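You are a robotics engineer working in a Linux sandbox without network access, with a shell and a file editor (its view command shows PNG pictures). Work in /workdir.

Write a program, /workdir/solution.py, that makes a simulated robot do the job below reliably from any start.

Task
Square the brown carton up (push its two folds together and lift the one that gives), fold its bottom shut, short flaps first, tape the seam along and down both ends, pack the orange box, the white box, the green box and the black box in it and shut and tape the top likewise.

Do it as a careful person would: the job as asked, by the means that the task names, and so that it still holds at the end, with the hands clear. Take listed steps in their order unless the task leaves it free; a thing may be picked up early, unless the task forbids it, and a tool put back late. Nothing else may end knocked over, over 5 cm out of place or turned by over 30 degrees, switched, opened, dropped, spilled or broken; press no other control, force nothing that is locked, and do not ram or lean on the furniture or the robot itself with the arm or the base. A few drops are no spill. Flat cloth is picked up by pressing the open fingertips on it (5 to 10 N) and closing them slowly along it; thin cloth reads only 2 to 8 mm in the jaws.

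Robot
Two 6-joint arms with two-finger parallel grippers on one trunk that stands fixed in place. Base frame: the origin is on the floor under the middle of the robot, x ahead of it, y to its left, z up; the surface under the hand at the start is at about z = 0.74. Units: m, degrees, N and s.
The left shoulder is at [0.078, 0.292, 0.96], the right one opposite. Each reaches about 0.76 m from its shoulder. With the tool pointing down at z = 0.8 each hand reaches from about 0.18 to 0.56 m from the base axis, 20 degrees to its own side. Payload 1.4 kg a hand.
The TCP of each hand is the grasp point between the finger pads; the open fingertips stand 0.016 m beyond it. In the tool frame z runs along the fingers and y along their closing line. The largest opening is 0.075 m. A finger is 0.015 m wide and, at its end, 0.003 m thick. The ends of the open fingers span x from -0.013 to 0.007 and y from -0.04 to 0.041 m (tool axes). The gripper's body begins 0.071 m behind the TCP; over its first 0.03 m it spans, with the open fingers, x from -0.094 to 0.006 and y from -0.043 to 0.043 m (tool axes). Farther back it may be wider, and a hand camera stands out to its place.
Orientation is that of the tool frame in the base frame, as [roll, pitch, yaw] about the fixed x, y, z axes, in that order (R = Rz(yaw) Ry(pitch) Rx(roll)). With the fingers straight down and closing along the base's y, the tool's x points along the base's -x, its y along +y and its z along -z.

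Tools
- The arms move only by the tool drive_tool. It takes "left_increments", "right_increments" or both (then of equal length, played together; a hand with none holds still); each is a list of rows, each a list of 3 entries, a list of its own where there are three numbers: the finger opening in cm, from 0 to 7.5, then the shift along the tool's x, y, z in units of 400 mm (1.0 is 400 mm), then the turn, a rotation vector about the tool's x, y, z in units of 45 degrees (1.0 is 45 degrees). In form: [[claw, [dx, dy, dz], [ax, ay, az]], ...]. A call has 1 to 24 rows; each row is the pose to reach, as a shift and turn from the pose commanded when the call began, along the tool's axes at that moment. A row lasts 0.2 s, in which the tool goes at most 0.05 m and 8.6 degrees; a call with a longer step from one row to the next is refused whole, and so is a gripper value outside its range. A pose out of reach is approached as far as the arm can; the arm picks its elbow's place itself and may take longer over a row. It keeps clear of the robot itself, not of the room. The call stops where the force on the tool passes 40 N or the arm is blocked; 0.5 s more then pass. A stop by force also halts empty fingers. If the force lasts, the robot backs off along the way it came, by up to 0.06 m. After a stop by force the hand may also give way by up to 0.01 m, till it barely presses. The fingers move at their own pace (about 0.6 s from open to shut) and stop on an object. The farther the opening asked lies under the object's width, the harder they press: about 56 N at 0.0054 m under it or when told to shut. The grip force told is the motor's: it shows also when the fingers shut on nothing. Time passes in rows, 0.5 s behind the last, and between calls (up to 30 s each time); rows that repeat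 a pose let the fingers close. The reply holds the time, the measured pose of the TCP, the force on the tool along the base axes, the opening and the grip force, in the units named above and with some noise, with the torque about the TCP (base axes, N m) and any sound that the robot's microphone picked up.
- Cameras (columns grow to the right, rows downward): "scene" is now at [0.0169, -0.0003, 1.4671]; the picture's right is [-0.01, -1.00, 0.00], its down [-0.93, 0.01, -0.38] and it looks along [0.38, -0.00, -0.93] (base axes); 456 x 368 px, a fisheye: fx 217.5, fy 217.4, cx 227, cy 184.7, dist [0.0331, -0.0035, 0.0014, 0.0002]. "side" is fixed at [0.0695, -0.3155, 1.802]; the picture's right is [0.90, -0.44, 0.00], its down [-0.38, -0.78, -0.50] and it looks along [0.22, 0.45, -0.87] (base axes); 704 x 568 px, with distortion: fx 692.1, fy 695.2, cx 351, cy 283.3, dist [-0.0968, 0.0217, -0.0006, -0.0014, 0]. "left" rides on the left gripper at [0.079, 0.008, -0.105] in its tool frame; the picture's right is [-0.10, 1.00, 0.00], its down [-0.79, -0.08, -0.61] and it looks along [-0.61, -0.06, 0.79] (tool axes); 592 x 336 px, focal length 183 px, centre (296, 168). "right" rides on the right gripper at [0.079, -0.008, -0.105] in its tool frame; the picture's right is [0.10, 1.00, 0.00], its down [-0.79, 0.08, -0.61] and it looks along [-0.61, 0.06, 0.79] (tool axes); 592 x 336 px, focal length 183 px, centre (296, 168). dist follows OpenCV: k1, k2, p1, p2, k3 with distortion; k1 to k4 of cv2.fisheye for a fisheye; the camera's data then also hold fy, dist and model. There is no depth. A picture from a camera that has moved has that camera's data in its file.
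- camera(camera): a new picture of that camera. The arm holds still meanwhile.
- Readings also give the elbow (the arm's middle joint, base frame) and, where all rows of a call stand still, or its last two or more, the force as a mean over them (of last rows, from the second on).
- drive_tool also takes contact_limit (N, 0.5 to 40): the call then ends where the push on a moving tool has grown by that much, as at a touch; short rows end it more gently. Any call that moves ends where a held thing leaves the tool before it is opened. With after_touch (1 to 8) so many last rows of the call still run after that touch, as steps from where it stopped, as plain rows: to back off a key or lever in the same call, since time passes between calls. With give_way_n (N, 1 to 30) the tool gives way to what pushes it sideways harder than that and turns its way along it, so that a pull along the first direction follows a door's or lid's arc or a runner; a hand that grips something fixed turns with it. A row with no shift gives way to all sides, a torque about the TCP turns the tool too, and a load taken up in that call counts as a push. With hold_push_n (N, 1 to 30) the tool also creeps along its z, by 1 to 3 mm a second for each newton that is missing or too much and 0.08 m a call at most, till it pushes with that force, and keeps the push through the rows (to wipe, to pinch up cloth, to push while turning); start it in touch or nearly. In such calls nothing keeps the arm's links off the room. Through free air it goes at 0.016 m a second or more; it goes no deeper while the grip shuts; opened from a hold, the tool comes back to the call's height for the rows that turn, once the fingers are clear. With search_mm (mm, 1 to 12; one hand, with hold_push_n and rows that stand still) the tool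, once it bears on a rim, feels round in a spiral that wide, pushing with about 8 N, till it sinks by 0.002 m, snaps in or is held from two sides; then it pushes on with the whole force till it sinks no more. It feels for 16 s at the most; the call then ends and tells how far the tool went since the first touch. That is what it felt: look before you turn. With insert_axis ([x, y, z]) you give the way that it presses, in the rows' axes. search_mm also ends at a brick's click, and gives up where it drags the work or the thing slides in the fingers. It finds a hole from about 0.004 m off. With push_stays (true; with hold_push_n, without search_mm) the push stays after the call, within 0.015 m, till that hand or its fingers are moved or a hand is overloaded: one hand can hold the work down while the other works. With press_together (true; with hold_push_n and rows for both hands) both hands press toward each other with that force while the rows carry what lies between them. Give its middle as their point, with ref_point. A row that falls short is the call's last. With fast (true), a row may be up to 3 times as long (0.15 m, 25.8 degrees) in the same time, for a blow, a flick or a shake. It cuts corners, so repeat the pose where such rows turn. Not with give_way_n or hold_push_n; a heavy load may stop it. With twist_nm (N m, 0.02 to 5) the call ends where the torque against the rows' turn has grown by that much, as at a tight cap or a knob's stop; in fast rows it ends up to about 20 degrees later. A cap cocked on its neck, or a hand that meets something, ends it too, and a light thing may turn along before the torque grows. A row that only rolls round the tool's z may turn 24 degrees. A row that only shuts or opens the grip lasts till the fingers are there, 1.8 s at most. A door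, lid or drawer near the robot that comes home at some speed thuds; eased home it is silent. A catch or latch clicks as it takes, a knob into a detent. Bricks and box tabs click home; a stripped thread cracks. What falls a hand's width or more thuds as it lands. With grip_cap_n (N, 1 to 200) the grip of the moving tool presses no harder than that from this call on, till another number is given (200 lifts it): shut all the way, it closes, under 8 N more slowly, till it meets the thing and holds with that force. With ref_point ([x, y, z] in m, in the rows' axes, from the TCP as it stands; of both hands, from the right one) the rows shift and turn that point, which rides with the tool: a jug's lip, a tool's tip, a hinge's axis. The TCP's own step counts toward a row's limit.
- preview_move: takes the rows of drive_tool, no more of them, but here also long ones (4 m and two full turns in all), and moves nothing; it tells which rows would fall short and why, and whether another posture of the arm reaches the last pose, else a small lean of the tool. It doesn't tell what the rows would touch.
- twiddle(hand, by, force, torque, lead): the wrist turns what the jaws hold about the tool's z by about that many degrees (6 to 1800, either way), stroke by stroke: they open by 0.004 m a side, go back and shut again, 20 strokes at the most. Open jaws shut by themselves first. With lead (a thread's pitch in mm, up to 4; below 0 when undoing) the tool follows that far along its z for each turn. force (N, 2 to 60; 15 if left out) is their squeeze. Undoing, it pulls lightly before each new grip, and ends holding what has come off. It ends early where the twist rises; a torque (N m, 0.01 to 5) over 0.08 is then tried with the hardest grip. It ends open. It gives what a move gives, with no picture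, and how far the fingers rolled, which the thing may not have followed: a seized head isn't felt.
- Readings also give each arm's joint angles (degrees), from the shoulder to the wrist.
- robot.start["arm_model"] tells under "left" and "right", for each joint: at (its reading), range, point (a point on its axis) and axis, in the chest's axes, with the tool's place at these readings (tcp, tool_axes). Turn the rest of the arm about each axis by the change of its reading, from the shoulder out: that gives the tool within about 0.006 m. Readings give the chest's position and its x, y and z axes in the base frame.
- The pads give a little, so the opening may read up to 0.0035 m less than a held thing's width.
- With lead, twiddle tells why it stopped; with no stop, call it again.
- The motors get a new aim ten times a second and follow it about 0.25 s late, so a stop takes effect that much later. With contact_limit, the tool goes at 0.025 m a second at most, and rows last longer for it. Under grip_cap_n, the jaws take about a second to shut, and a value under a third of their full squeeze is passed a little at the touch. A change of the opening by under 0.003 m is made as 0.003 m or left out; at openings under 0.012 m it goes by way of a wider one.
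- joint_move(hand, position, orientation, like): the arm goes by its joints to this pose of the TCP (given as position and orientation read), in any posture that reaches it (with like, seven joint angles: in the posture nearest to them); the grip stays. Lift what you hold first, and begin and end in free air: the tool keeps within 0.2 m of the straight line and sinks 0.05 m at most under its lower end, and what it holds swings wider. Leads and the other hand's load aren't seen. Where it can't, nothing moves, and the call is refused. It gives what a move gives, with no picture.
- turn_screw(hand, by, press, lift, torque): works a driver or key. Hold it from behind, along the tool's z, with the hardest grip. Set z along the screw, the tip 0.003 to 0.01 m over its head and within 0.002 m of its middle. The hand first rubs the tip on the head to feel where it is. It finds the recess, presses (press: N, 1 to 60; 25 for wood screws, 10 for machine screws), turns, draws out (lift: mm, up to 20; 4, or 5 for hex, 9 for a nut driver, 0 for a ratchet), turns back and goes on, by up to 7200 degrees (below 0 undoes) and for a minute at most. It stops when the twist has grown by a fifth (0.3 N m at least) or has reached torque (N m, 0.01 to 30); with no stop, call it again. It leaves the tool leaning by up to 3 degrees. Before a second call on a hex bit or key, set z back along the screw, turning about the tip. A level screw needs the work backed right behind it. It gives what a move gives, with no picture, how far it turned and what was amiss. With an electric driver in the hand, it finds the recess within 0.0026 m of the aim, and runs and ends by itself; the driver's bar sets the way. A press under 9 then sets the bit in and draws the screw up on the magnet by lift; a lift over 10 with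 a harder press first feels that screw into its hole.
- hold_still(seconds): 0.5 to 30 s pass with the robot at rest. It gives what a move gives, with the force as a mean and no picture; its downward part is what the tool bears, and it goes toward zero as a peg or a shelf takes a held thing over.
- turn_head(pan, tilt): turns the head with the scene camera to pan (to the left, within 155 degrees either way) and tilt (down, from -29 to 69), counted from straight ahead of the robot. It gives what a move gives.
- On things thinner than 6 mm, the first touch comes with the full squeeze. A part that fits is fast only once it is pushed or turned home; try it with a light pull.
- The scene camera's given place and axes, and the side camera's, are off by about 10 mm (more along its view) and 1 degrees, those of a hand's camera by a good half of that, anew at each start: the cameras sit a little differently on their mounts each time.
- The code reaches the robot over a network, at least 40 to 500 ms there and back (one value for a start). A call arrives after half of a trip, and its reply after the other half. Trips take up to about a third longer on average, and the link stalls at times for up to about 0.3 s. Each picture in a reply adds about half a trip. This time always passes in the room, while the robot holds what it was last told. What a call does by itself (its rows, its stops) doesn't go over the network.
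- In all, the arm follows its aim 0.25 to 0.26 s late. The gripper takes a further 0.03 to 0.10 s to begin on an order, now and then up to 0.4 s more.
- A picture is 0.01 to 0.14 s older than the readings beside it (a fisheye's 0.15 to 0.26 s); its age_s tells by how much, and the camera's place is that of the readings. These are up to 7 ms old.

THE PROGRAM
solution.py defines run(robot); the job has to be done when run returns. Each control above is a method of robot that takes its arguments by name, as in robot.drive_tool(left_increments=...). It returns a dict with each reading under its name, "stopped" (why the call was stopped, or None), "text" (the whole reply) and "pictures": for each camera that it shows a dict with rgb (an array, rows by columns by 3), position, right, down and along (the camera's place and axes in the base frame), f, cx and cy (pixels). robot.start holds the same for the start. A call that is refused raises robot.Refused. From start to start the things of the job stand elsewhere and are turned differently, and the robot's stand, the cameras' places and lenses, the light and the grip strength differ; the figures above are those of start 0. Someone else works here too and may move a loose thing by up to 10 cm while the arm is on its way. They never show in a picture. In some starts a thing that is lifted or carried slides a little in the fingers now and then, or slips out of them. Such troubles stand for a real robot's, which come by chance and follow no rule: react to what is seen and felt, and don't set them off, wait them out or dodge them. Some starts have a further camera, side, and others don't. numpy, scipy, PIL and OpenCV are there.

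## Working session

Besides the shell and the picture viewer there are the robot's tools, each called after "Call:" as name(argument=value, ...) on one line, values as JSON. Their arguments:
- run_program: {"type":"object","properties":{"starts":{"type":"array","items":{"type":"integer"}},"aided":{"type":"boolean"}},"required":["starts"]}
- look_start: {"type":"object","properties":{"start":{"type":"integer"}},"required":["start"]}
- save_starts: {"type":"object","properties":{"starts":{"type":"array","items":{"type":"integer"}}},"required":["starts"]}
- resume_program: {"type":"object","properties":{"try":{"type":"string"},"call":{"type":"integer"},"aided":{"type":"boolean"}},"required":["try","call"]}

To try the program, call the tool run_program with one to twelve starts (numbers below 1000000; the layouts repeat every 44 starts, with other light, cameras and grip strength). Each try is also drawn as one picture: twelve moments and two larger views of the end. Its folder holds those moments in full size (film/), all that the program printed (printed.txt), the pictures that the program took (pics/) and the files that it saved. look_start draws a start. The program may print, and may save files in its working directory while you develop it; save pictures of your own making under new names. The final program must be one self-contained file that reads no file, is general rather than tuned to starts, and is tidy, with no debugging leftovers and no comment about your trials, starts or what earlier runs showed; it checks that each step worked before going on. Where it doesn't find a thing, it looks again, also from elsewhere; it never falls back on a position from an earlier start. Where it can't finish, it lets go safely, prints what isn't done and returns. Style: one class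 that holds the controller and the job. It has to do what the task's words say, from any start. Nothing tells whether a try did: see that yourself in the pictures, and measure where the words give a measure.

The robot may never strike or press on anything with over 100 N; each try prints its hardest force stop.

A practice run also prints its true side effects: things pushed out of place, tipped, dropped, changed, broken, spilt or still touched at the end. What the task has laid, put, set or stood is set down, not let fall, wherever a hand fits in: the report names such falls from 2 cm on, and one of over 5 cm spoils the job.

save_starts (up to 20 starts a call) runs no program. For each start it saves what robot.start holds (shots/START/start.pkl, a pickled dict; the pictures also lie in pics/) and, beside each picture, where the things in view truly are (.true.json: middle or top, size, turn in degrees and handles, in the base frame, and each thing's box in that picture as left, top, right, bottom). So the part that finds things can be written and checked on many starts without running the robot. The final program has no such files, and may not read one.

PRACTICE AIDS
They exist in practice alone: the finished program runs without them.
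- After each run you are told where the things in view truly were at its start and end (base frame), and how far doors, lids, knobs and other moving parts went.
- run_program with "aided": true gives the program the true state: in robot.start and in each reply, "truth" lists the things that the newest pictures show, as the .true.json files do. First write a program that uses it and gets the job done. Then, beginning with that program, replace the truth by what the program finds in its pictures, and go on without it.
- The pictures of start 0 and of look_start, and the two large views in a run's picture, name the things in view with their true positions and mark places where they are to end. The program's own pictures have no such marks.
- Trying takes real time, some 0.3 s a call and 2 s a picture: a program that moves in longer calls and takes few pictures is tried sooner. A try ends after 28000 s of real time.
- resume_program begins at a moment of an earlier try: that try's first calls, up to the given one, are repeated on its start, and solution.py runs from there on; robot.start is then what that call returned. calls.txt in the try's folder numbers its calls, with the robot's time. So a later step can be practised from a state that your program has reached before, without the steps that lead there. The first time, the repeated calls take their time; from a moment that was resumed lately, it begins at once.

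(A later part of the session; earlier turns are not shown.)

View /workdir/v/a.png

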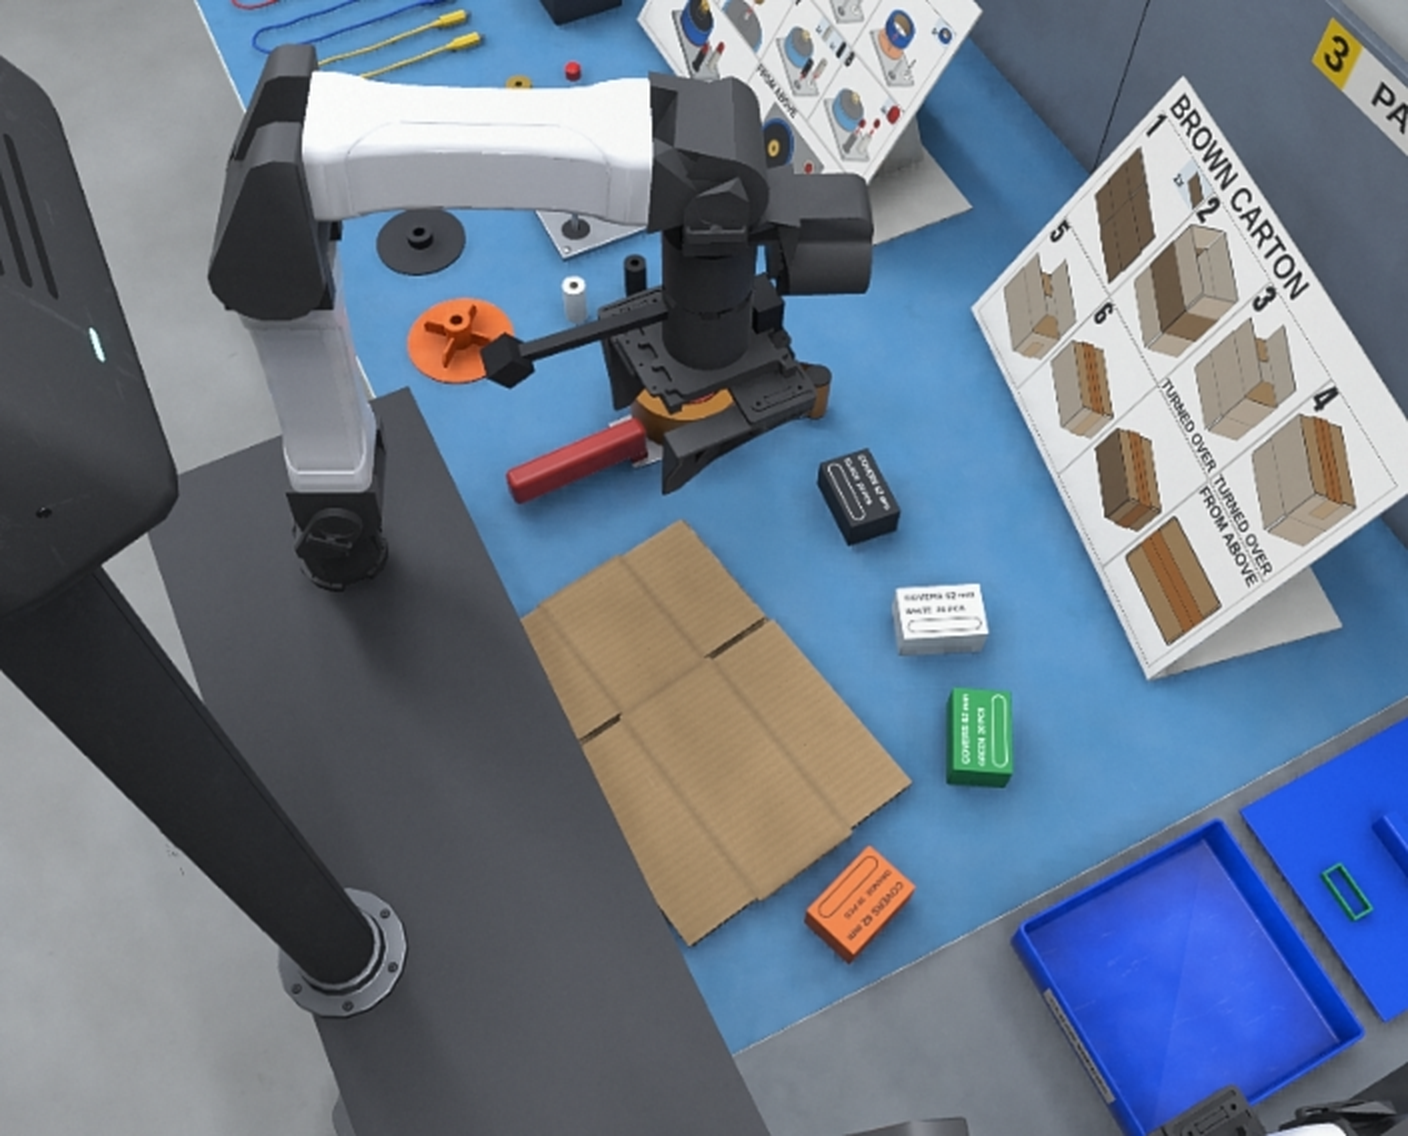

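View /workdir/v/b.png

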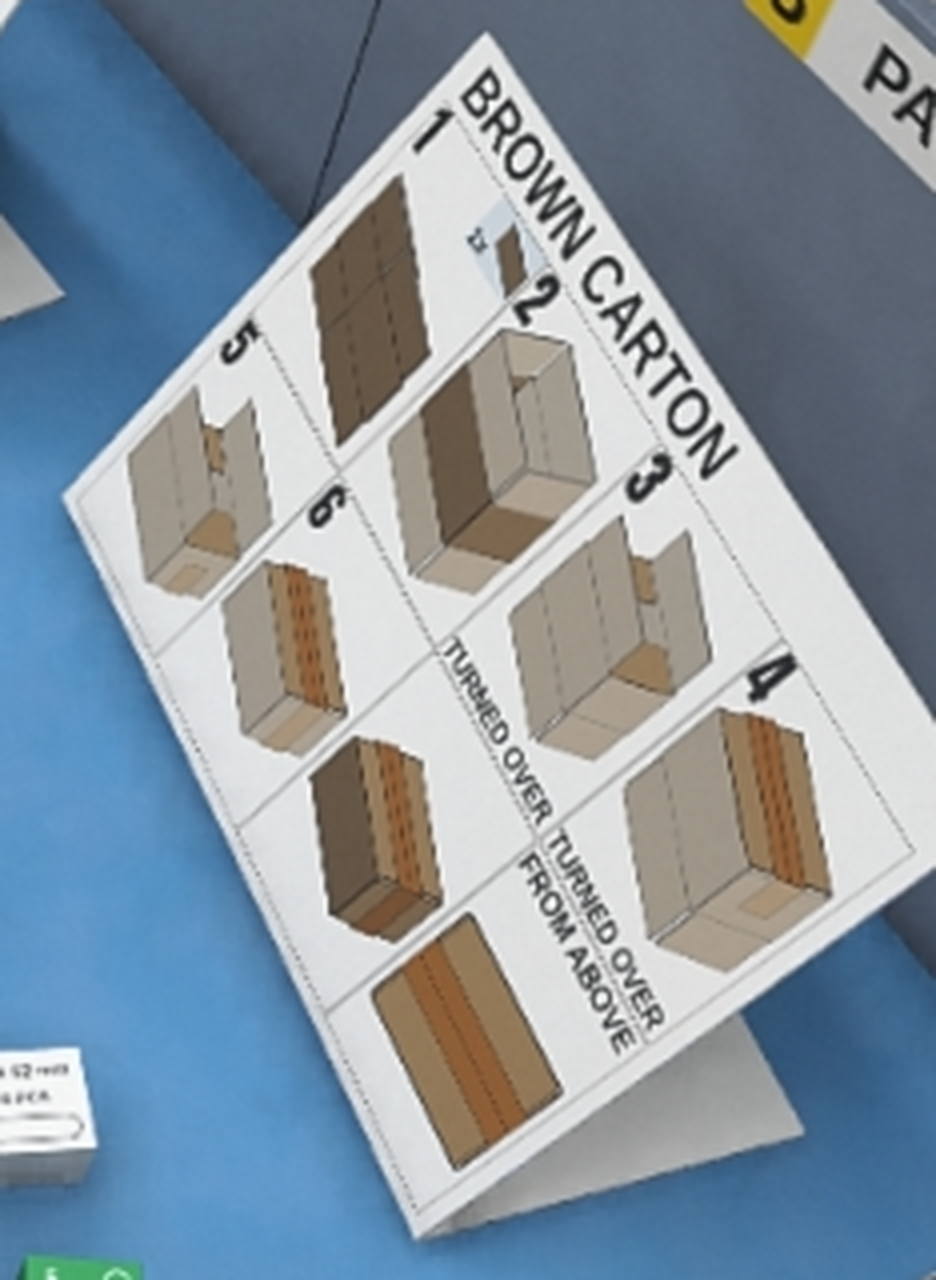

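View /workdir/v/c.png

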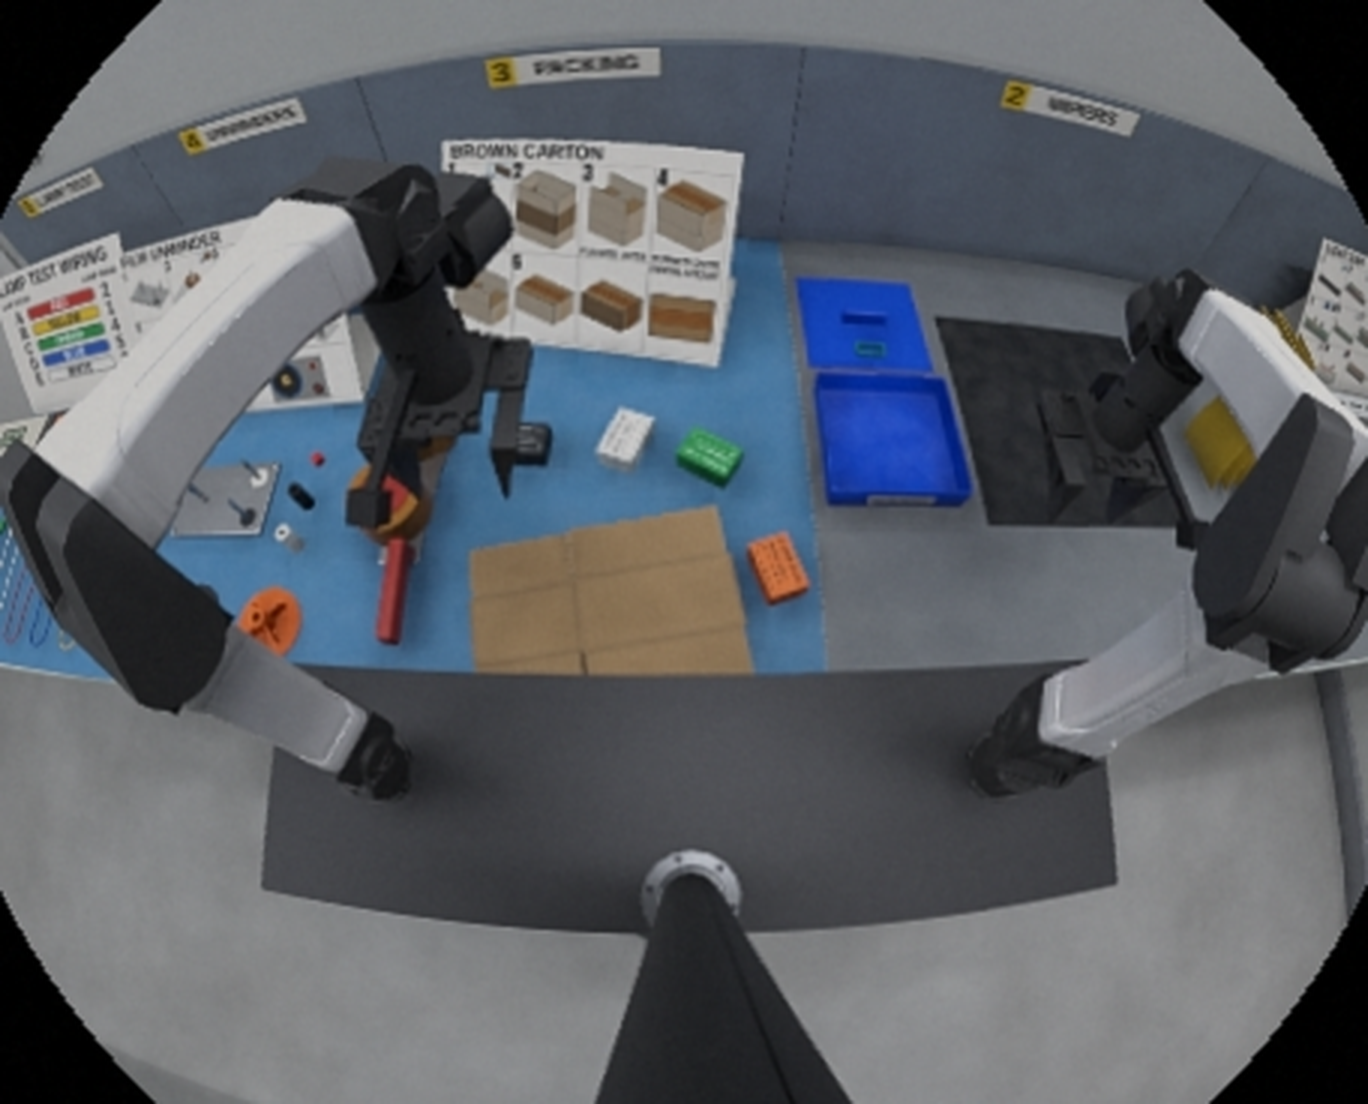

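```bash
cd /workdir; python3 -c "
from PIL import Image, ImageDraw
import os
for part in range(2):
  W=Image.new('RGB',(4*456,3*300))
  for i in range(10):
    s=part*10+i
    im=Image.open(f'shots/{s}/pics/000_scene.png').crop((76,40,380,240)).resize((456,300),Image.LANCZOS)
    ImageDraw.Draw(im).text((5,5),str(s),fill='yellow')
    W.paste(im,((i%4)*456,(i//4)*300))
  W.save(f'v/m{part}.png')
"
python3 - <<'E'
import json,glob
for s in range(20):
    th={}
    for f in glob.glob(f'/workdir/shots/{s}/pics/*.true.json'):
        for t in json.load(open(f))['things']: th[t['name']]=t
    print(s,'side' if glob.glob(f'/workdir/shots/{s}/pics/*side*') else '')
    for n,t in th.items():
        if 'flap' in n or 'wall' in n:
            if 'wall' in n: print('   ',n,t['pivot'],t['centre'],t['axis'],t['now'])
        else: print('   ',n,t.get('centre',t.get('top')),t['size'],t['yaw'])
E
```

```text
0 side
    orange box [0.312, -0.105, 0.757] [0.072, 0.048, 0.034] -161.0
    brown carton inside [0.213, 0.156, 0.808] [0.178, 0.118] -80.0
    white box [0.494, 0.079, 0.757] [0.072, 0.048, 0.034] -22.0
    green box [0.468, -0.028, 0.757] [0.072, 0.048, 0.034] 59.0
    black box [0.493, 0.218, 0.757] [0.072, 0.048, 0.034] -96.0
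    brown carton left wall [0.258, 0.129, 0.748] [0.247, 0.193, 0.748] [-0.98, -0.18, 0.0] 2.0
    brown carton back wall [0.292, -0.058, 0.748] [0.275, 0.035, 0.75] [-0.98, -0.18, 0.0] 178.0
    blue case [0.5, -0.272, 0.761] [0.19, 0.19, 0.042] -90.0
    brown carton right wall [0.269, 0.07, 0.743] [0.28, 0.006, 0.744] [-0.98, -0.18, 0.0] 2.0
1 side
    orange box [0.474, -0.158, 0.757] [0.072, 0.048, 0.034] 171.0
    brown carton inside [0.294, 0.043, 0.808] [0.178, 0.118] -108.0
    white box [0.522, -0.072, 0.757] [0.072, 0.048, 0.034] 25.0
    green box [0.589, 0.079, 0.757] [0.072, 0.048, 0.034] -113.0
    black box [0.509, 0.188, 0.757] [0.072, 0.048, 0.034] -154.0
    brown carton left wall [0.321, -0.002, 0.748] [0.341, 0.06, 0.748] [-0.95, 0.3, 0.0] 2.0
    red tape gun [0.411, 0.339, 0.769] [0.307, 0.125, 0.058] 12.0
    brown carton back wall [0.264, -0.183, 0.748] [0.292, -0.092, 0.75] [-0.95, 0.3, 0.0] 178.0
    brown carton right wall [0.303, -0.059, 0.743] [0.283, -0.121, 0.744] [-0.95, 0.3, 0.0] 2.0
2 side
    orange box [0.466, -0.05, 0.757] [0.072, 0.048, 0.034] 125.0
    brown carton inside [0.274, 0.194, 0.808] [0.178, 0.118] -83.0
    white box [0.593, 0.025, 0.757] [0.072, 0.048, 0.034] -21.0
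    green box [0.513, 0.125, 0.757] [0.072, 0.048, 0.034] -16.0
    black box [0.572, 0.213, 0.757] [0.072, 0.048, 0.034] -100.0
    brown carton left wall [0.318, 0.164, 0.748] [0.31, 0.229, 0.748] [-0.99, -0.12, 0.0] 2.0
    brown carton back wall [0.341, -0.024, 0.748] [0.329, 0.07, 0.75] [-0.99, -0.12, 0.0] 178.0
    red tape gun [0.391, 0.434, 0.769] [0.307, 0.125, 0.058] 12.0
    brown carton right wall [0.325, 0.105, 0.743] [0.333, 0.04, 0.744] [-0.99, -0.12, 0.0] 2.0
3 side
    brown carton [0.413, 0.095, 0.742] [0.19, 0.091, 0.004] -65.0
    orange box [0.729, -0.091, 0.757] [0.072, 0.048, 0.034] -178.0
    brown carton inside [0.378, 0.078, 0.808] [0.178, 0.118] -65.0
    white box [0.713, -0.01, 0.757] [0.072, 0.048, 0.034] -176.0
    green box [0.571, 0.186, 0.757] [0.072, 0.048, 0.034] 61.0
    black box [0.714, 0.23, 0.757] [0.072, 0.048, 0.034] 94.0
    brown carton left wall [0.428, 0.064, 0.748] [0.4, 0.122, 0.748] [-0.9, -0.43, 0.0] 2.0
    brown carton back wall [0.51, -0.108, 0.748] [0.469, -0.022, 0.75] [-0.9, -0.43, 0.0] 178.0
    red tape gun [0.544, 0.373, 0.769] [0.307, 0.125, 0.058] 7.0
    roll hub [0.39, 0.555, 0.756] [0.104, 0.104, 0.032] -90.0
4 side
    orange box [0.459, -0.033, 0.757] [0.072, 0.048, 0.034] -56.0
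    brown carton inside [0.257, 0.195, 0.808] [0.178, 0.118] -78.0
    white box [0.563, -0.037, 0.757] [0.072, 0.048, 0.034] 119.0
    green box [0.549, 0.167, 0.757] [0.072, 0.048, 0.034] 134.0
    black box [0.57, 0.298, 0.757] [0.072, 0.048, 0.034] 37.0
    brown carton left wall [0.303, 0.17, 0.748] [0.29, 0.233, 0.748] [-0.98, -0.21, 0.0] 2.0
    red tape gun [0.329, 0.432, 0.769] [0.307, 0.125, 0.058] 6.0
    brown carton back wall [0.343, -0.016, 0.748] [0.323, 0.077, 0.75] [-0.98, -0.21, 0.0] 178.0
    brown carton right wall [0.316, 0.111, 0.743] [0.329, 0.047, 0.744] [-0.98, -0.21, 0.0] 2.0
5 side
    orange box [0.668, -0.043, 0.757] [0.072, 0.048, 0.034] 109.0
    brown carton inside [0.326, 0.1, 0.808] [0.178, 0.118] -74.0
    white box [0.57, -0.054, 0.757] [0.072, 0.048, 0.034] -52.0
    green box [0.508, -0.161, 0.757] [0.072, 0.048, 0.034] 179.0
    black box [0.672, 0.17, 0.757] [0.072, 0.048, 0.034] -83.0
    brown carton left wall [0.373, 0.077, 0.748] [0.356, 0.139, 0.748] [-0.96, -0.27, 0.0] 2.0
    brown carton back wall [0.424, -0.106, 0.748] [0.399, -0.015, 0.75] [-0.96, -0.27, 0.0] 178.0
    brown carton right wall [0.389, 0.019, 0.743] [0.407, -0.044, 0.744] [-0.96, -0.27, 0.0] 2.0
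    red tape gun [0.488, 0.337, 0.769] [0.307, 0.125, 0.058] 10.0
6 side
    brown carton [0.365, 0.158, 0.742] [0.19, 0.091, 0.004] -68.0
    orange box [0.648, -0.093, 0.757] [0.072, 0.048, 0.034] 161.0
    brown carton inside [0.329, 0.143, 0.808] [0.178, 0.118] -68.0
    white box [0.659, 0.013, 0.757] [0.072, 0.048, 0.034] 88.0
    green box [0.566, 0.236, 0.757] [0.072, 0.048, 0.034] 38.0
    black box [0.661, 0.229, 0.757] [0.072, 0.048, 0.034] 68.0
    brown carton left wall [0.378, 0.126, 0.748] [0.354, 0.186, 0.748] [-0.93, -0.37, 0.0] 2.0
    red tape gun [0.447, 0.386, 0.769] [0.307, 0.125, 0.058] 4.0
    brown carton back wall [0.448, -0.051, 0.748] [0.413, 0.037, 0.75] [-0.93, -0.37, 0.0] 178.0
7 side
    orange box [0.46, -0.146, 0.757] [0.072, 0.048, 0.034] 40.0
    brown carton inside [0.266, 0.125, 0.808] [0.178, 0.118] -79.0
    white box [0.483, 0.053, 0.757] [0.072, 0.048, 0.034] 96.0
    green box [0.581, -0.073, 0.757] [0.072, 0.048, 0.034] -107.0
    black box [0.477, 0.146, 0.757] [0.072, 0.048, 0.034] -95.0
    brown carton left wall [0.311, 0.099, 0.748] [0.299, 0.163, 0.748] [-0.98, -0.19, 0.0] 2.0
    red tape gun [0.428, 0.339, 0.769] [0.307, 0.125, 0.058] 6.0
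    blue case [0.5, -0.322, 0.761] [0.19, 0.19, 0.042] -90.0
    brown carton back wall [0.347, -0.088, 0.748] [0.329, 0.005, 0.75] [-0.98, -0.19, 0.0] 178.0
    white guide roller [0.355, 0.485, 0.762] [0.022, 0.022, 0.044] -90.0
8 side
    orange box [0.659, -0.11, 0.757] [0.072, 0.048, 0.034] -6.0
    brown carton inside [0.384, 0.034, 0.808] [0.178, 0.118] -85.0
    white box [0.591, -0.018, 0.757] [0.072, 0.048, 0.034] -79.0
    green box [0.614, 0.122, 0.757] [0.072, 0.048, 0.034] -162.0
    black box [0.722, 0.007, 0.757] [0.072, 0.048, 0.034] -77.0
    brown carton back wall [0.443, -0.186, 0.748] [0.435, -0.092, 0.75] [-1.0, -0.09, 0.0] 178.0
    brown carton left wall [0.426, 0.003, 0.748] [0.421, 0.068, 0.748] [-1.0, -0.09, 0.0] 2.0
    red tape gun [0.482, 0.339, 0.769] [0.307, 0.125, 0.058] 12.0
    blue case [0.65, -0.322, 0.761] [0.19, 0.19, 0.042] -90.0
    roll hub [0.39, 0.505, 0.756] [0.104, 0.104, 0.032] -90.0
9 side
    orange box [0.668, -0.144, 0.757] [0.072, 0.048, 0.034] -100.0
    brown carton inside [0.348, 0.037, 0.808] [0.178, 0.118] -105.0
    white box [0.539, -0.099, 0.757] [0.072, 0.048, 0.034] -124.0
    green box [0.67, 0.104, 0.757] [0.072, 0.048, 0.034] 160.0
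    black box [0.608, 0.01, 0.757] [0.072, 0.048, 0.034] -100.0
    brown carton left wall [0.378, -0.007, 0.748] [0.394, 0.056, 0.748] [-0.97, 0.25, 0.0] 2.0
    brown carton back wall [0.33, -0.191, 0.748] [0.354, -0.099, 0.75] [-0.97, 0.25, 0.0] 178.0
    red tape gun [0.454, 0.295, 0.769] [0.307, 0.125, 0.058] 12.0
    white guide roller [0.455, 0.435, 0.762] [0.022, 0.022, 0.044] -90.0
    roll hub [0.34, 0.455, 0.756] [0.104, 0.104, 0.032] -90.0
10 side
    orange box [0.5, -0.095, 0.757] [0.072, 0.048, 0.034] 48.0
    brown carton inside [0.318, 0.174, 0.808] [0.178, 0.118] -100.0
    white box [0.553, 0.046, 0.757] [0.072, 0.048, 0.034] 141.0
    green box [0.525, 0.152, 0.757] [0.072, 0.048, 0.034] -154.0
    black box [0.619, 0.152, 0.757] [0.072, 0.048, 0.034] -80.0
    brown carton left wall [0.351, 0.133, 0.748] [0.362, 0.197, 0.748] [-0.99, 0.17, 0.0] 2.0
    brown carton back wall [0.319, -0.054, 0.748] [0.335, 0.04, 0.75] [-0.99, 0.17, 0.0] 178.0
    red tape gun [0.458, 0.383, 0.769] [0.307, 0.125, 0.058] 7.0
    white guide roller [0.405, 0.535, 0.762] [0.022, 0.022, 0.044] -90.0
    roll hub [0.29, 0.555, 0.756] [0.104, 0.104, 0.032] -90.0
11 side
    orange box [0.459, -0.178, 0.757] [0.072, 0.048, 0.034] 24.0
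    brown carton inside [0.301, 0.087, 0.808] [0.178, 0.118] -111.0
    white box [0.514, -0.019, 0.757] [0.072, 0.048, 0.034] -131.0
    green box [0.605, -0.01, 0.757] [0.072, 0.048, 0.034] 93.0
    black box [0.501, 0.097, 0.757] [0.072, 0.048, 0.034] -108.0
    brown carton left wall [0.325, 0.04, 0.748] [0.348, 0.101, 0.748] [-0.93, 0.36, 0.0] 2.0
    brown carton back wall [0.258, -0.138, 0.748] [0.291, -0.049, 0.75] [-0.93, 0.36, 0.0] 178.0
    red tape gun [0.493, 0.282, 0.769] [0.307, 0.125, 0.058] 6.0
    white guide roller [0.405, 0.435, 0.762] [0.022, 0.022, 0.044] -90.0
    black guide roller [0.47, 0.435, 0.762] [0.022, 0.022, 0.044] -90.0
12 side
    orange box [0.534, -0.082, 0.757] [0.072, 0.048, 0.034] 8.0
    brown carton inside [0.351, 0.143, 0.808] [0.178, 0.118] -112.0
    white box [0.586, -0.003, 0.757] [0.072, 0.048, 0.034] -173.0
    green box [0.616, 0.213, 0.757] [0.072, 0.048, 0.034] 122.0
    black box [0.577, 0.102, 0.757] [0.072, 0.048, 0.034] 59.0
    brown carton back wall [0.305, -0.081, 0.748] [0.34, 0.007, 0.75] [-0.93, 0.37, 0.0] 178.0
    brown carton left wall [0.375, 0.096, 0.748] [0.399, 0.156, 0.748] [-0.93, 0.37, 0.0] 2.0
    red tape gun [0.45, 0.365, 0.769] [0.307, 0.125, 0.058] 3.0
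    blue case [0.55, -0.272, 0.761] [0.19, 0.19, 0.042] -90.0
13 side
    orange box [0.604, -0.106, 0.757] [0.072, 0.048, 0.034] 68.0
    brown carton inside [0.288, 0.127, 0.808] [0.178, 0.118] -122.0
    white box [0.488, 0.014, 0.757] [0.072, 0.048, 0.034] -40.0
    green box [0.418, -0.096, 0.757] [0.072, 0.048, 0.034] 78.0
    black box [0.541, 0.121, 0.757] [0.072, 0.048, 0.034] -60.0
    brown carton left wall [0.303, 0.076, 0.748] [0.338, 0.131, 0.748] [-0.85, 0.53, 0.0] 2.0
    brown carton back wall [0.202, -0.085, 0.748] [0.253, -0.004, 0.75] [-0.85, 0.53, 0.0] 178.0
    blue case [0.5, -0.272, 0.761] [0.19, 0.19, 0.042] -90.0
    red tape gun [0.434, 0.371, 0.769] [0.307, 0.125, 0.058] -1.0
    carton leaflet [0.733, 0.196, 0.873] [0.42, 0.193, 0.265] -88.0
14 side
    orange box [0.603, -0.18, 0.757] [0.072, 0.048, 0.034] -1.0
    brown carton inside [0.433, 0.102, 0.808] [0.178, 0.118] -83.0
    white box [0.718, 0.158, 0.757] [0.072, 0.048, 0.034] 74.0
    green box [0.68, -0.028, 0.757] [0.072, 0.048, 0.034] 61.0
    black box [0.628, 0.15, 0.757] [0.072, 0.048, 0.034] -88.0
    brown carton left wall [0.477, 0.072, 0.748] [0.469, 0.137, 0.748] [-0.99, -0.12, 0.0] 2.0
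    brown carton back wall [0.5, -0.117, 0.748] [0.488, -0.022, 0.75] [-0.99, -0.12, 0.0] 178.0
    brown carton right wall [0.484, 0.012, 0.743] [0.492, -0.052, 0.744] [-0.99, -0.12, 0.0] 2.0
    red tape gun [0.528, 0.328, 0.769] [0.307, 0.125, 0.058] 8.0
15 side
    orange box [0.669, -0.147, 0.757] [0.072, 0.048, 0.034] -52.0
    brown carton inside [0.338, 0.013, 0.808] [0.178, 0.118] -71.0
    white box [0.615, -0.025, 0.757] [0.072, 0.048, 0.034] -32.0
    green box [0.676, 0.092, 0.757] [0.072, 0.048, 0.034] 106.0
    black box [0.597, 0.12, 0.757] [0.072, 0.048, 0.034] -81.0
    brown carton left wall [0.387, -0.007, 0.748] [0.366, 0.055, 0.748] [-0.95, -0.32, 0.0] 2.0
    red tape gun [0.47, 0.283, 0.769] [0.307, 0.125, 0.058] 9.0
    brown carton back wall [0.448, -0.187, 0.748] [0.418, -0.097, 0.75] [-0.95, -0.32, 0.0] 178.0
    roll hub [0.34, 0.455, 0.756] [0.104, 0.104, 0.032] -90.0
    white guide roller [0.455, 0.435, 0.762] [0.022, 0.022, 0.044] -90.0
16 side
    orange box [0.577, -0.149, 0.757] [0.072, 0.048, 0.034] -112.0
    brown carton inside [0.281, 0.112, 0.808] [0.178, 0.118] -74.0
    white box [0.543, 0.017, 0.757] [0.072, 0.048, 0.034] -22.0
    green box [0.533, 0.17, 0.757] [0.072, 0.048, 0.034] -125.0
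    black box [0.631, -0.021, 0.757] [0.072, 0.048, 0.034] 95.0
    brown carton left wall [0.329, 0.09, 0.748] [0.31, 0.152, 0.748] [-0.96, -0.28, 0.0] 2.0
    brown carton back wall [0.382, -0.093, 0.748] [0.355, -0.001, 0.75] [-0.96, -0.28, 0.0] 178.0
    red tape gun [0.458, 0.316, 0.769] [0.307, 0.125, 0.058] 3.0
    blue case [0.55, -0.322, 0.761] [0.19, 0.19, 0.042] -90.0
    white guide roller [0.405, 0.485, 0.762] [0.022, 0.022, 0.044] -90.0
17 side
    orange box [0.485, -0.088, 0.757] [0.072, 0.048, 0.034] 107.0
    brown carton inside [0.315, 0.185, 0.808] [0.178, 0.118] -90.0
    white box [0.516, 0.022, 0.757] [0.072, 0.048, 0.034] 34.0
    green box [0.566, 0.118, 0.757] [0.072, 0.048, 0.034] 23.0
    black box [0.617, 0.224, 0.757] [0.072, 0.048, 0.034] -173.0
    brown carton left wall [0.355, 0.15, 0.748] [0.355, 0.215, 0.748] [-1.0, 0.0, 0.0] 2.0
    brown carton back wall [0.355, -0.04, 0.748] [0.355, 0.055, 0.75] [-1.0, 0.0, 0.0] 178.0
    red tape gun [0.409, 0.379, 0.769] [0.307, 0.125, 0.058] 10.0
    brown carton right wall [0.355, 0.09, 0.743] [0.355, 0.025, 0.744] [-1.0, 0.0, 0.0] 2.0
18 side
    orange box [0.672, 0.033, 0.757] [0.072, 0.048, 0.034] 121.0
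    brown carton inside [0.378, 0.108, 0.808] [0.178, 0.118] -111.0
    white box [0.567, 0.082, 0.757] [0.072, 0.048, 0.034] -110.0
    green box [0.689, 0.231, 0.757] [0.072, 0.048, 0.034] 94.0
    black box [0.593, 0.192, 0.757] [0.072, 0.048, 0.034] -98.0
    brown carton back wall [0.335, -0.117, 0.748] [0.369, -0.028, 0.75] [-0.93, 0.36, 0.0] 178.0
    brown carton left wall [0.403, 0.061, 0.748] [0.426, 0.122, 0.748] [-0.93, 0.36, 0.0] 2.0
    red tape gun [0.453, 0.385, 0.769] [0.307, 0.125, 0.058] 3.0
    blue case [0.6, -0.272, 0.761] [0.19, 0.19, 0.042] -90.0
19 side
    orange box [0.608, -0.142, 0.757] [0.072, 0.048, 0.034] 112.0
    brown carton inside [0.415, 0.085, 0.808] [0.178, 0.118] -90.0
    white box [0.716, -0.071, 0.757] [0.072, 0.048, 0.034] -32.0
    green box [0.645, 0.109, 0.757] [0.072, 0.048, 0.034] 2.0
    black box [0.728, 0.13, 0.757] [0.072, 0.048, 0.034] -80.0
    brown carton left wall [0.455, 0.05, 0.748] [0.455, 0.115, 0.748] [-1.0, 0.0, 0.0] 2.0
    brown carton back wall [0.455, -0.14, 0.748] [0.455, -0.045, 0.75] [-1.0, 0.0, 0.0] 178.0
    red tape gun [0.509, 0.279, 0.769] [0.307, 0.125, 0.058] 10.0
    brown carton right wall [0.455, -0.01, 0.743] [0.455, -0.075, 0.744] [-1.0, 0.0, 0.0] 2.0
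```

View /workdir/v/m0.png

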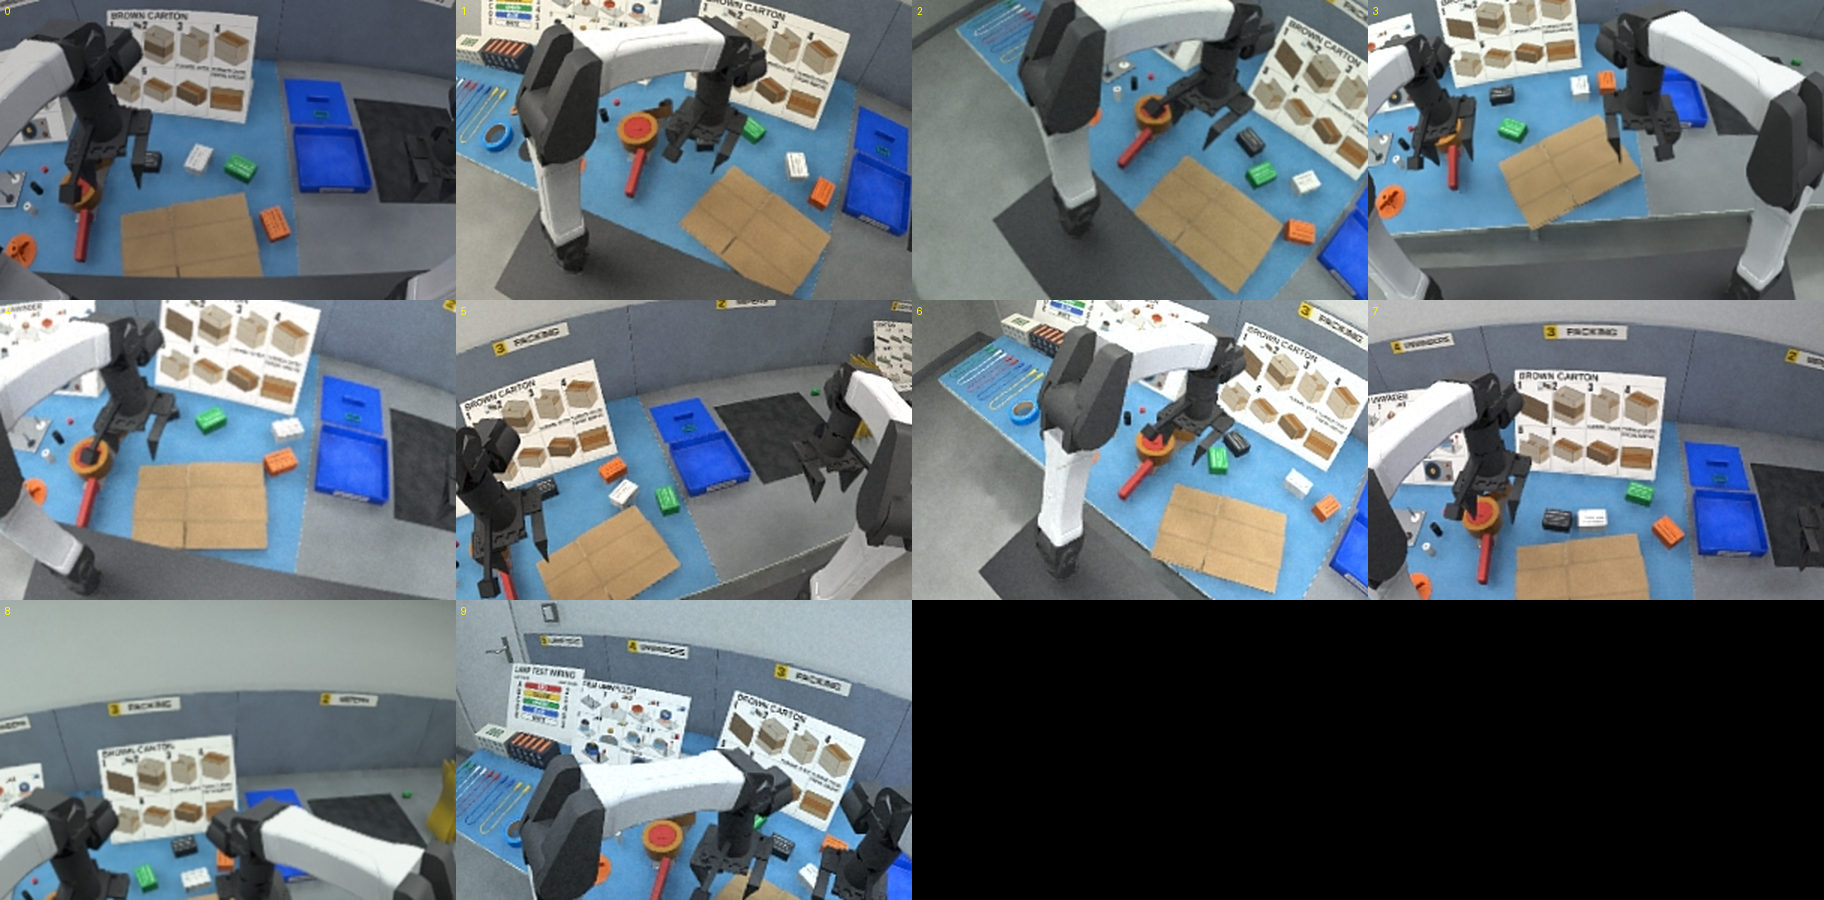

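View /workdir/v/m1.png

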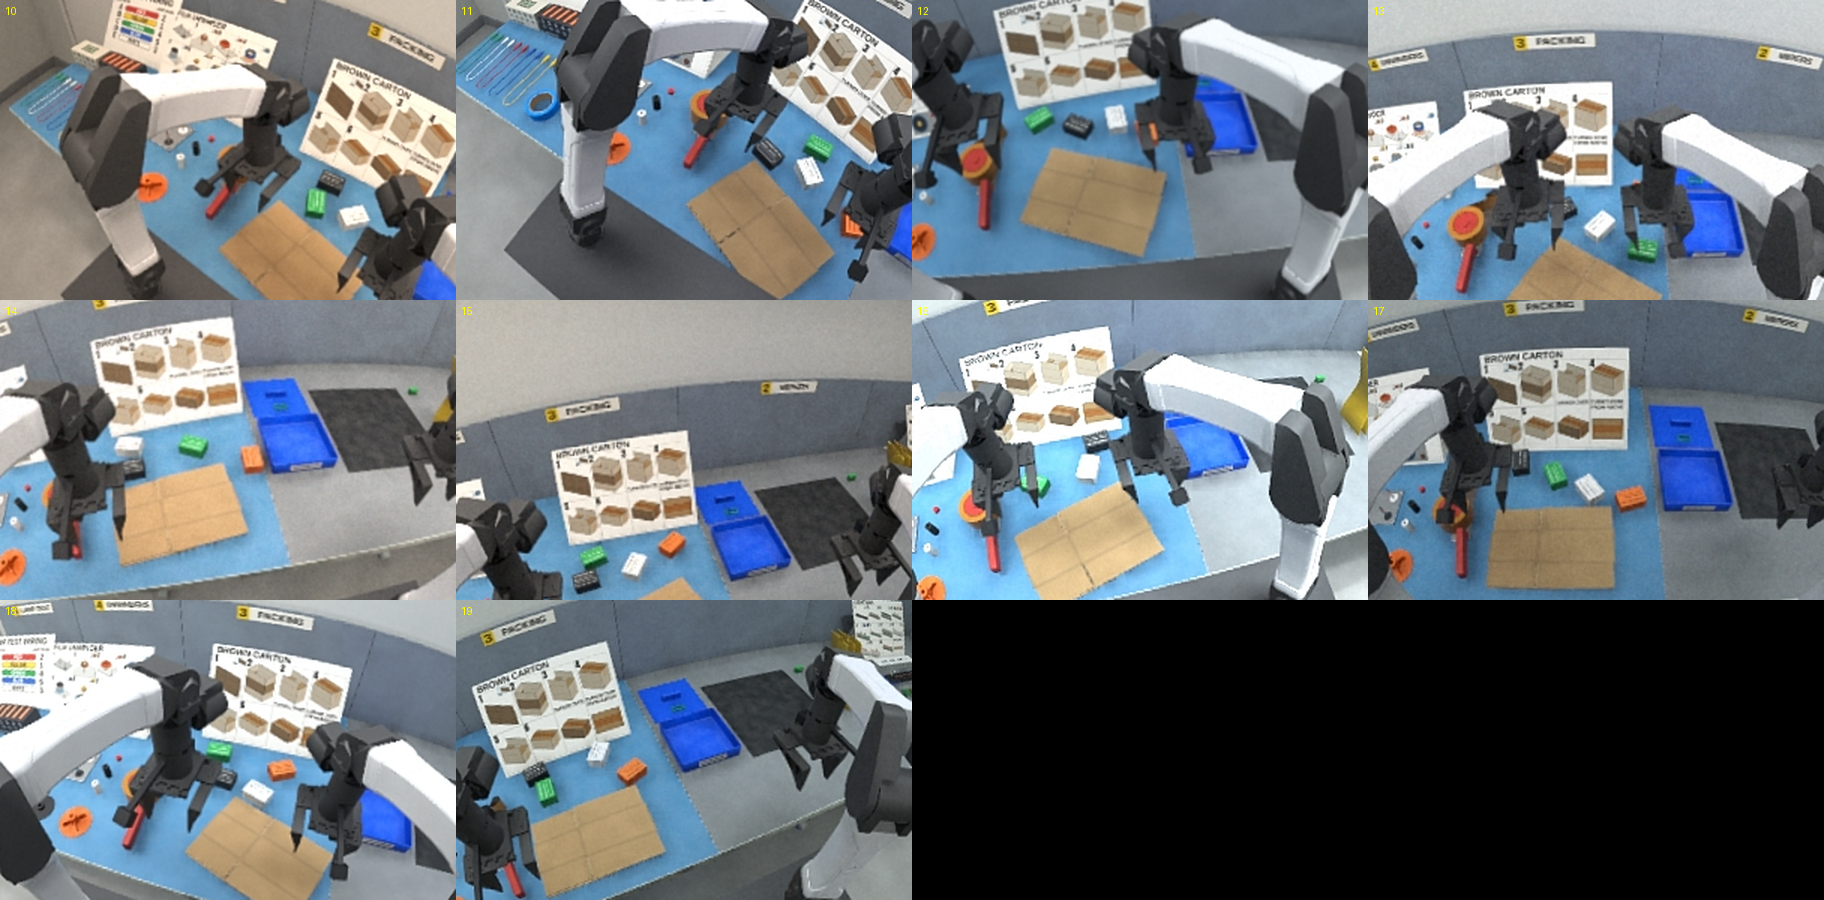

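Call:
save_starts(starts=[20,21,22,23,24,25,26,27,28,29,30,31,32,33,34,35,36,37,38,39])

```text
shots/20: start.pkl, pics/000_scene.true.json, pics/000_right.true.json, pics/000_left.true.json, pics/000_side.true.json
shots/21: start.pkl, pics/000_scene.true.json, pics/000_right.true.json, pics/000_left.true.json, pics/000_side.true.json
shots/22: start.pkl, pics/000_scene.true.json, pics/000_right.true.json, pics/000_left.true.json, pics/000_side.true.json
shots/23: start.pkl, pics/000_scene.true.json, pics/000_right.true.json, pics/000_left.true.json, pics/000_side.true.json
shots/24: start.pkl, pics/000_scene.true.json, pics/000_right.true.json, pics/000_left.true.json, pics/000_side.true.json
shots/25: start.pkl, pics/000_scene.true.json, pics/000_right.true.json, pics/000_left.true.json, pics/000_side.true.json
shots/26: start.pkl, pics/000_scene.true.json, pics/000_right.true.json, pics/000_left.true.json, pics/000_side.true.json
shots/27: start.pkl, pics/000_scene.true.json, pics/000_right.true.json, pics/000_left.true.json, pics/000_side.true.json
shots/28: start.pkl, pics/000_scene.true.json, pics/000_right.true.json, pics/000_left.true.json, pics/000_side.true.json
shots/29: start.pkl, pics/000_scene.true.json, pics/000_right.true.json, pics/000_left.true.json, pics/000_side.true.json
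shots/30: start.pkl, pics/000_scene.true.json, pics/000_right.true.json, pics/000_left.true.json, pics/000_side.true.json
shots/31: start.pkl, pics/000_scene.true.json, pics/000_right.true.json, pics/000_left.true.json, pics/000_side.true.json
shots/32: start.pkl, pics/000_scene.true.json, pics/000_right.true.json, pics/000_left.true.json, pics/000_side.true.json
shots/33: start.pkl, pics/000_scene.true.json, pics/000_right.true.json, pics/000_left.true.json, pics/000_side.true.json
shots/34: start.pkl, pics/000_scene.true.json, pics/000_right.true.json, pics/000_left.true.json, pics/000_side.true.json
shots/35: start.pkl, pics/000_scene.true.json, pics/000_right.true.json, pics/000_left.true.json, pics/000_side.true.json
shots/36: start.pkl, pics/000_scene.true.json, pics/000_right.true.json, pics/000_left.true.json, pics/000_side.true.json
shots/37: start.pkl, pics/000_scene.true.json, pics/000_right.true.json, pics/000_left.true.json, pics/000_side.true.json
shots/38: start.pkl, pics/000_scene.true.json, pics/000_right.true.json, pics/000_left.true.json, pics/000_side.true.json
shots/39: start.pkl, pics/000_scene.true.json, pics/000_right.true.json, pics/000_left.true.json, pics/000_side.true.json
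```

Call:
save_starts(starts=[40,41,42,43])

```text
shots/40: start.pkl, pics/000_scene.true.json, pics/000_right.true.json, pics/000_left.true.json, pics/000_side.true.json
shots/41: start.pkl, pics/000_scene.true.json, pics/000_right.true.json, pics/000_left.true.json, pics/000_side.true.json
shots/42: start.pkl, pics/000_scene.true.json, pics/000_right.true.json, pics/000_left.true.json, pics/000_side.true.json
shots/43: start.pkl, pics/000_scene.true.json, pics/000_right.true.json, pics/000_left.true.json, pics/000_side.true.json
```

```bash
cd /workdir; python3 - <<'E'
import json,glob,pickle
import numpy as np
for s in range(44):
    th={}
    for f in glob.glob(f'/workdir/shots/{s}/pics/*.true.json'):
        for t in json.load(open(f))['things']: th[t['name']]=t
    d=pickle.load(open(f'shots/{s}/start.pkl','rb'))
    lw=th['brown carton left wall']; bw=th['brown carton back wall']
    ax=-np.array(lw['axis'][:2]); yaw=np.degrees(np.arctan2(ax[1],ax[0]))
    n=np.array([-ax[1],ax[0]])
    c=np.array(bw['pivot'][:2])+n*0.16
    g=th.get('red tape gun',{})
    print(s,'S' if 'side' in d['pictures'] else '-', 'carton',c.round(3),round(yaw),'gun',g.get('centre',[0,0])[:2],g.get('yaw'),'boxes',[tuple(th[k+' box']['centre'][:2]) if k+' box' in th else None for k in('orange','white','green','black')],'case',th.get('blue case',{}).get('centre',[])[:2])
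    if s==1: print(g)
names=set()
for f in glob.glob(f'/workdir/shots/*/pics/*.true.json'):
    for t in json.load(open(f))['things']: names.add(t['name'])
print(names)
E
```

```text
0 S carton [0.263 0.099] 10 gun [0, 0] None boxes [(0.312, -0.105), (0.494, 0.079), (0.468, -0.028), (0.493, 0.218)] case [0.5, -0.272]
1 S carton [ 0.312 -0.031] -18 gun [0.411, 0.339] 12.0 boxes [(0.474, -0.158), (0.522, -0.072), (0.589, 0.079), (0.509, 0.188)] case []
{'name': 'red tape gun', 'centre': [0.411, 0.339, 0.769], 'size': [0.307, 0.125, 0.058], 'yaw': 12.0, 'tilt': 0, 'foot_top_z': [0.74, 0.798], 'handles': [[0.323, 0.303, 0.769]], 'box': [384, 40, 462, 190]}
2 S carton [0.322 0.134] 7 gun [0.391, 0.434] 12.0 boxes [(0.466, -0.05), (0.593, 0.025), (0.513, 0.125), (0.572, 0.213)] case []
3 S carton [0.441 0.036] 26 gun [0.544, 0.373] 7.0 boxes [(0.729, -0.091), (0.713, -0.01), (0.571, 0.186), (0.714, 0.23)] case []
4 S carton [0.309 0.141] 12 gun [0.329, 0.432] 6.0 boxes [(0.459, -0.033), (0.563, -0.037), (0.549, 0.167), (0.57, 0.298)] case []
5 S carton [0.381 0.048] 16 gun [0.488, 0.337] 10.0 boxes [(0.668, -0.043), (0.57, -0.054), (0.508, -0.161), (0.672, 0.17)] case []
6 S carton [0.389 0.098] 22 gun [0.447, 0.386] 4.0 boxes [(0.648, -0.093), (0.659, 0.013), (0.566, 0.236), (0.661, 0.229)] case []
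7 S carton [0.317 0.069] 11 gun [0.428, 0.339] 6.0 boxes [(0.46, -0.146), (0.483, 0.053), (0.581, -0.073), (0.477, 0.146)] case [0.5, -0.322]
8 S carton [ 0.429 -0.026] 5 gun [0.482, 0.339] 12.0 boxes [(0.659, -0.11), (0.591, -0.018), (0.614, 0.122), (0.722, 0.007)] case [0.65, -0.322]
9 S carton [ 0.37  -0.036] -14 gun [0.454, 0.295] 12.0 boxes [(0.668, -0.144), (0.539, -0.099), (0.67, 0.104), (0.608, 0.01)] case []
10 S carton [0.346 0.104] -10 gun [0.458, 0.383] 7.0 boxes [(0.5, -0.095), (0.553, 0.046), (0.525, 0.152), (0.619, 0.152)] case []
11 S carton [0.316 0.011] -21 gun [0.493, 0.282] 6.0 boxes [(0.459, -0.178), (0.514, -0.019), (0.605, -0.01), (0.501, 0.097)] case []
12 S carton [0.364 0.068] -22 gun [0.45, 0.365] 3.0 boxes [(0.534, -0.082), (0.586, -0.003), (0.616, 0.213), (0.577, 0.102)] case [0.55, -0.272]
13 S carton [0.287 0.051] -32 gun [0.434, 0.371] -1.0 boxes [(0.604, -0.106), (0.488, 0.014), (0.418, -0.096), (0.541, 0.121)] case [0.5, -0.272]
14 S carton [0.481 0.041] 7 gun [0.528, 0.328] 8.0 boxes [(0.603, -0.18), (0.718, 0.158), (0.68, -0.028), (0.628, 0.15)] case []
15 S carton [ 0.397 -0.035] 19 gun [0.47, 0.283] 9.0 boxes [(0.669, -0.147), (0.615, -0.025), (0.676, 0.092), (0.597, 0.12)] case []
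16 S carton [0.337 0.061] 16 gun [0.458, 0.316] 3.0 boxes [(0.577, -0.149), (0.543, 0.017), (0.533, 0.17), (0.631, -0.021)] case [0.55, -0.322]
17 S carton [0.355 0.12 ] 0 gun [0.409, 0.379] 10.0 boxes [(0.485, -0.088), (0.516, 0.022), (0.566, 0.118), (0.617, 0.224)] case []
18 S carton [0.393 0.032] -21 gun [0.453, 0.385] 3.0 boxes [(0.672, 0.033), (0.567, 0.082), (0.689, 0.231), (0.593, 0.192)] case [0.6, -0.272]
19 S carton [0.455 0.02 ] 0 gun [0.509, 0.279] 10.0 boxes [(0.608, -0.142), (0.716, -0.071), (0.645, 0.109), (0.728, 0.13)] case []
20 S carton [0.405 0.07 ] 0 gun [0, 0] None boxes [(0.637, -0.157), (0.625, -0.034), (0.574, 0.142), (0.676, 0.178)] case [0.6, -0.322]
21 S carton [0.405 0.07 ] 0 gun [0.459, 0.329] 10.0 boxes [(0.591, -0.101), (0.496, -0.157), (0.646, 0.035), (0.62, 0.172)] case []
22 S carton [ 0.401 -0.075] 9 gun [0.521, 0.285] 11.0 boxes [(0.657, -0.191), (0.729, 0.012), (0.586, -0.07), (0.557, 0.133)] case []
23 S carton [ 0.355 -0.067] -10 gun [0.419, 0.287] 9.0 boxes [(0.537, -0.167), (0.574, -0.073), (0.578, 0.022), (0.519, 0.127)] case []
24 S carton [0.377 0.038] -3 gun [0.437, 0.377] 3.0 boxes [(0.626, -0.074), (0.566, 0.025), (0.561, 0.131), (0.578, 0.241)] case []
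25 S carton [0.338 0.011] 26 gun [0.39, 0.29] 7.0 boxes [(0.578, -0.147), (0.486, -0.22), (0.528, 0.017), (0.619, 0.1)] case [0.55, -0.372]
26 S carton [0.373 0.014] 1 gun [0.409, 0.329] 10.0 boxes [(0.62, -0.148), (0.574, 0.067), (0.615, 0.157), (0.54, 0.18)] case []
27 S carton [0.414 0.065] 4 gun [0.586, 0.325] -2.0 boxes [(0.68, 0.083), (0.538, -0.133), (0.612, -0.031), (0.622, 0.184)] case []
28 S carton [ 0.416 -0.017] -20 gun [0.492, 0.292] 13.0 boxes [(0.529, -0.215), (0.606, -0.104), (0.725, -0.193), (0.679, 0.151)] case [0.65, -0.372]
29 S carton [0.468 0.07 ] 20 gun [0.489, 0.333] 6.0 boxes [(0.623, -0.148), (0.522, -0.157), (0.699, 0.01), (0.721, 0.099)] case []
30 S carton [0.394 0.058] 0 gun [0.434, 0.343] 5.0 boxes [(0.619, -0.042), (0.403, -0.163), (0.549, 0.124), (0.666, 0.23)] case []
31 S carton [0.419 0.006] 28 gun [0.515, 0.376] 7.0 boxes [(0.67, -0.114), (0.637, -0.019), (0.612, 0.091), (0.558, 0.23)] case [0.6, -0.272]
32 S carton [0.268 0.089] -22 gun [0.372, 0.375] 5.0 boxes [(0.384, -0.066), (0.491, -0.007), (0.5, 0.1), (0.536, 0.192)] case [0.5, -0.272]
33 S carton [0.355 0.07 ] 0 gun [0.409, 0.329] 10.0 boxes [(0.592, -0.124), (0.575, 0.003), (0.591, 0.084), (0.564, 0.167)] case []
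34 S carton [0.452 0.097] 2 gun [0.508, 0.435] 3.0 boxes [(0.608, 0.04), (0.688, -0.002), (0.637, 0.183), (0.641, 0.307)] case []
35 S carton [0.405 0.17 ] 0 gun [0.459, 0.429] 10.0 boxes [(0.624, -0.027), (0.465, -0.039), (0.625, 0.193), (0.616, 0.275)] case []
36 S carton [0.341 0.119] -19 gun [0.497, 0.44] 0.0 boxes [(0.621, -0.037), (0.533, -0.032), (0.562, 0.179), (0.597, 0.286)] case []Traceback (most recent call last):
  File "<stdin>", line 8, in <module>
KeyError: 'brown carton left wall'
```

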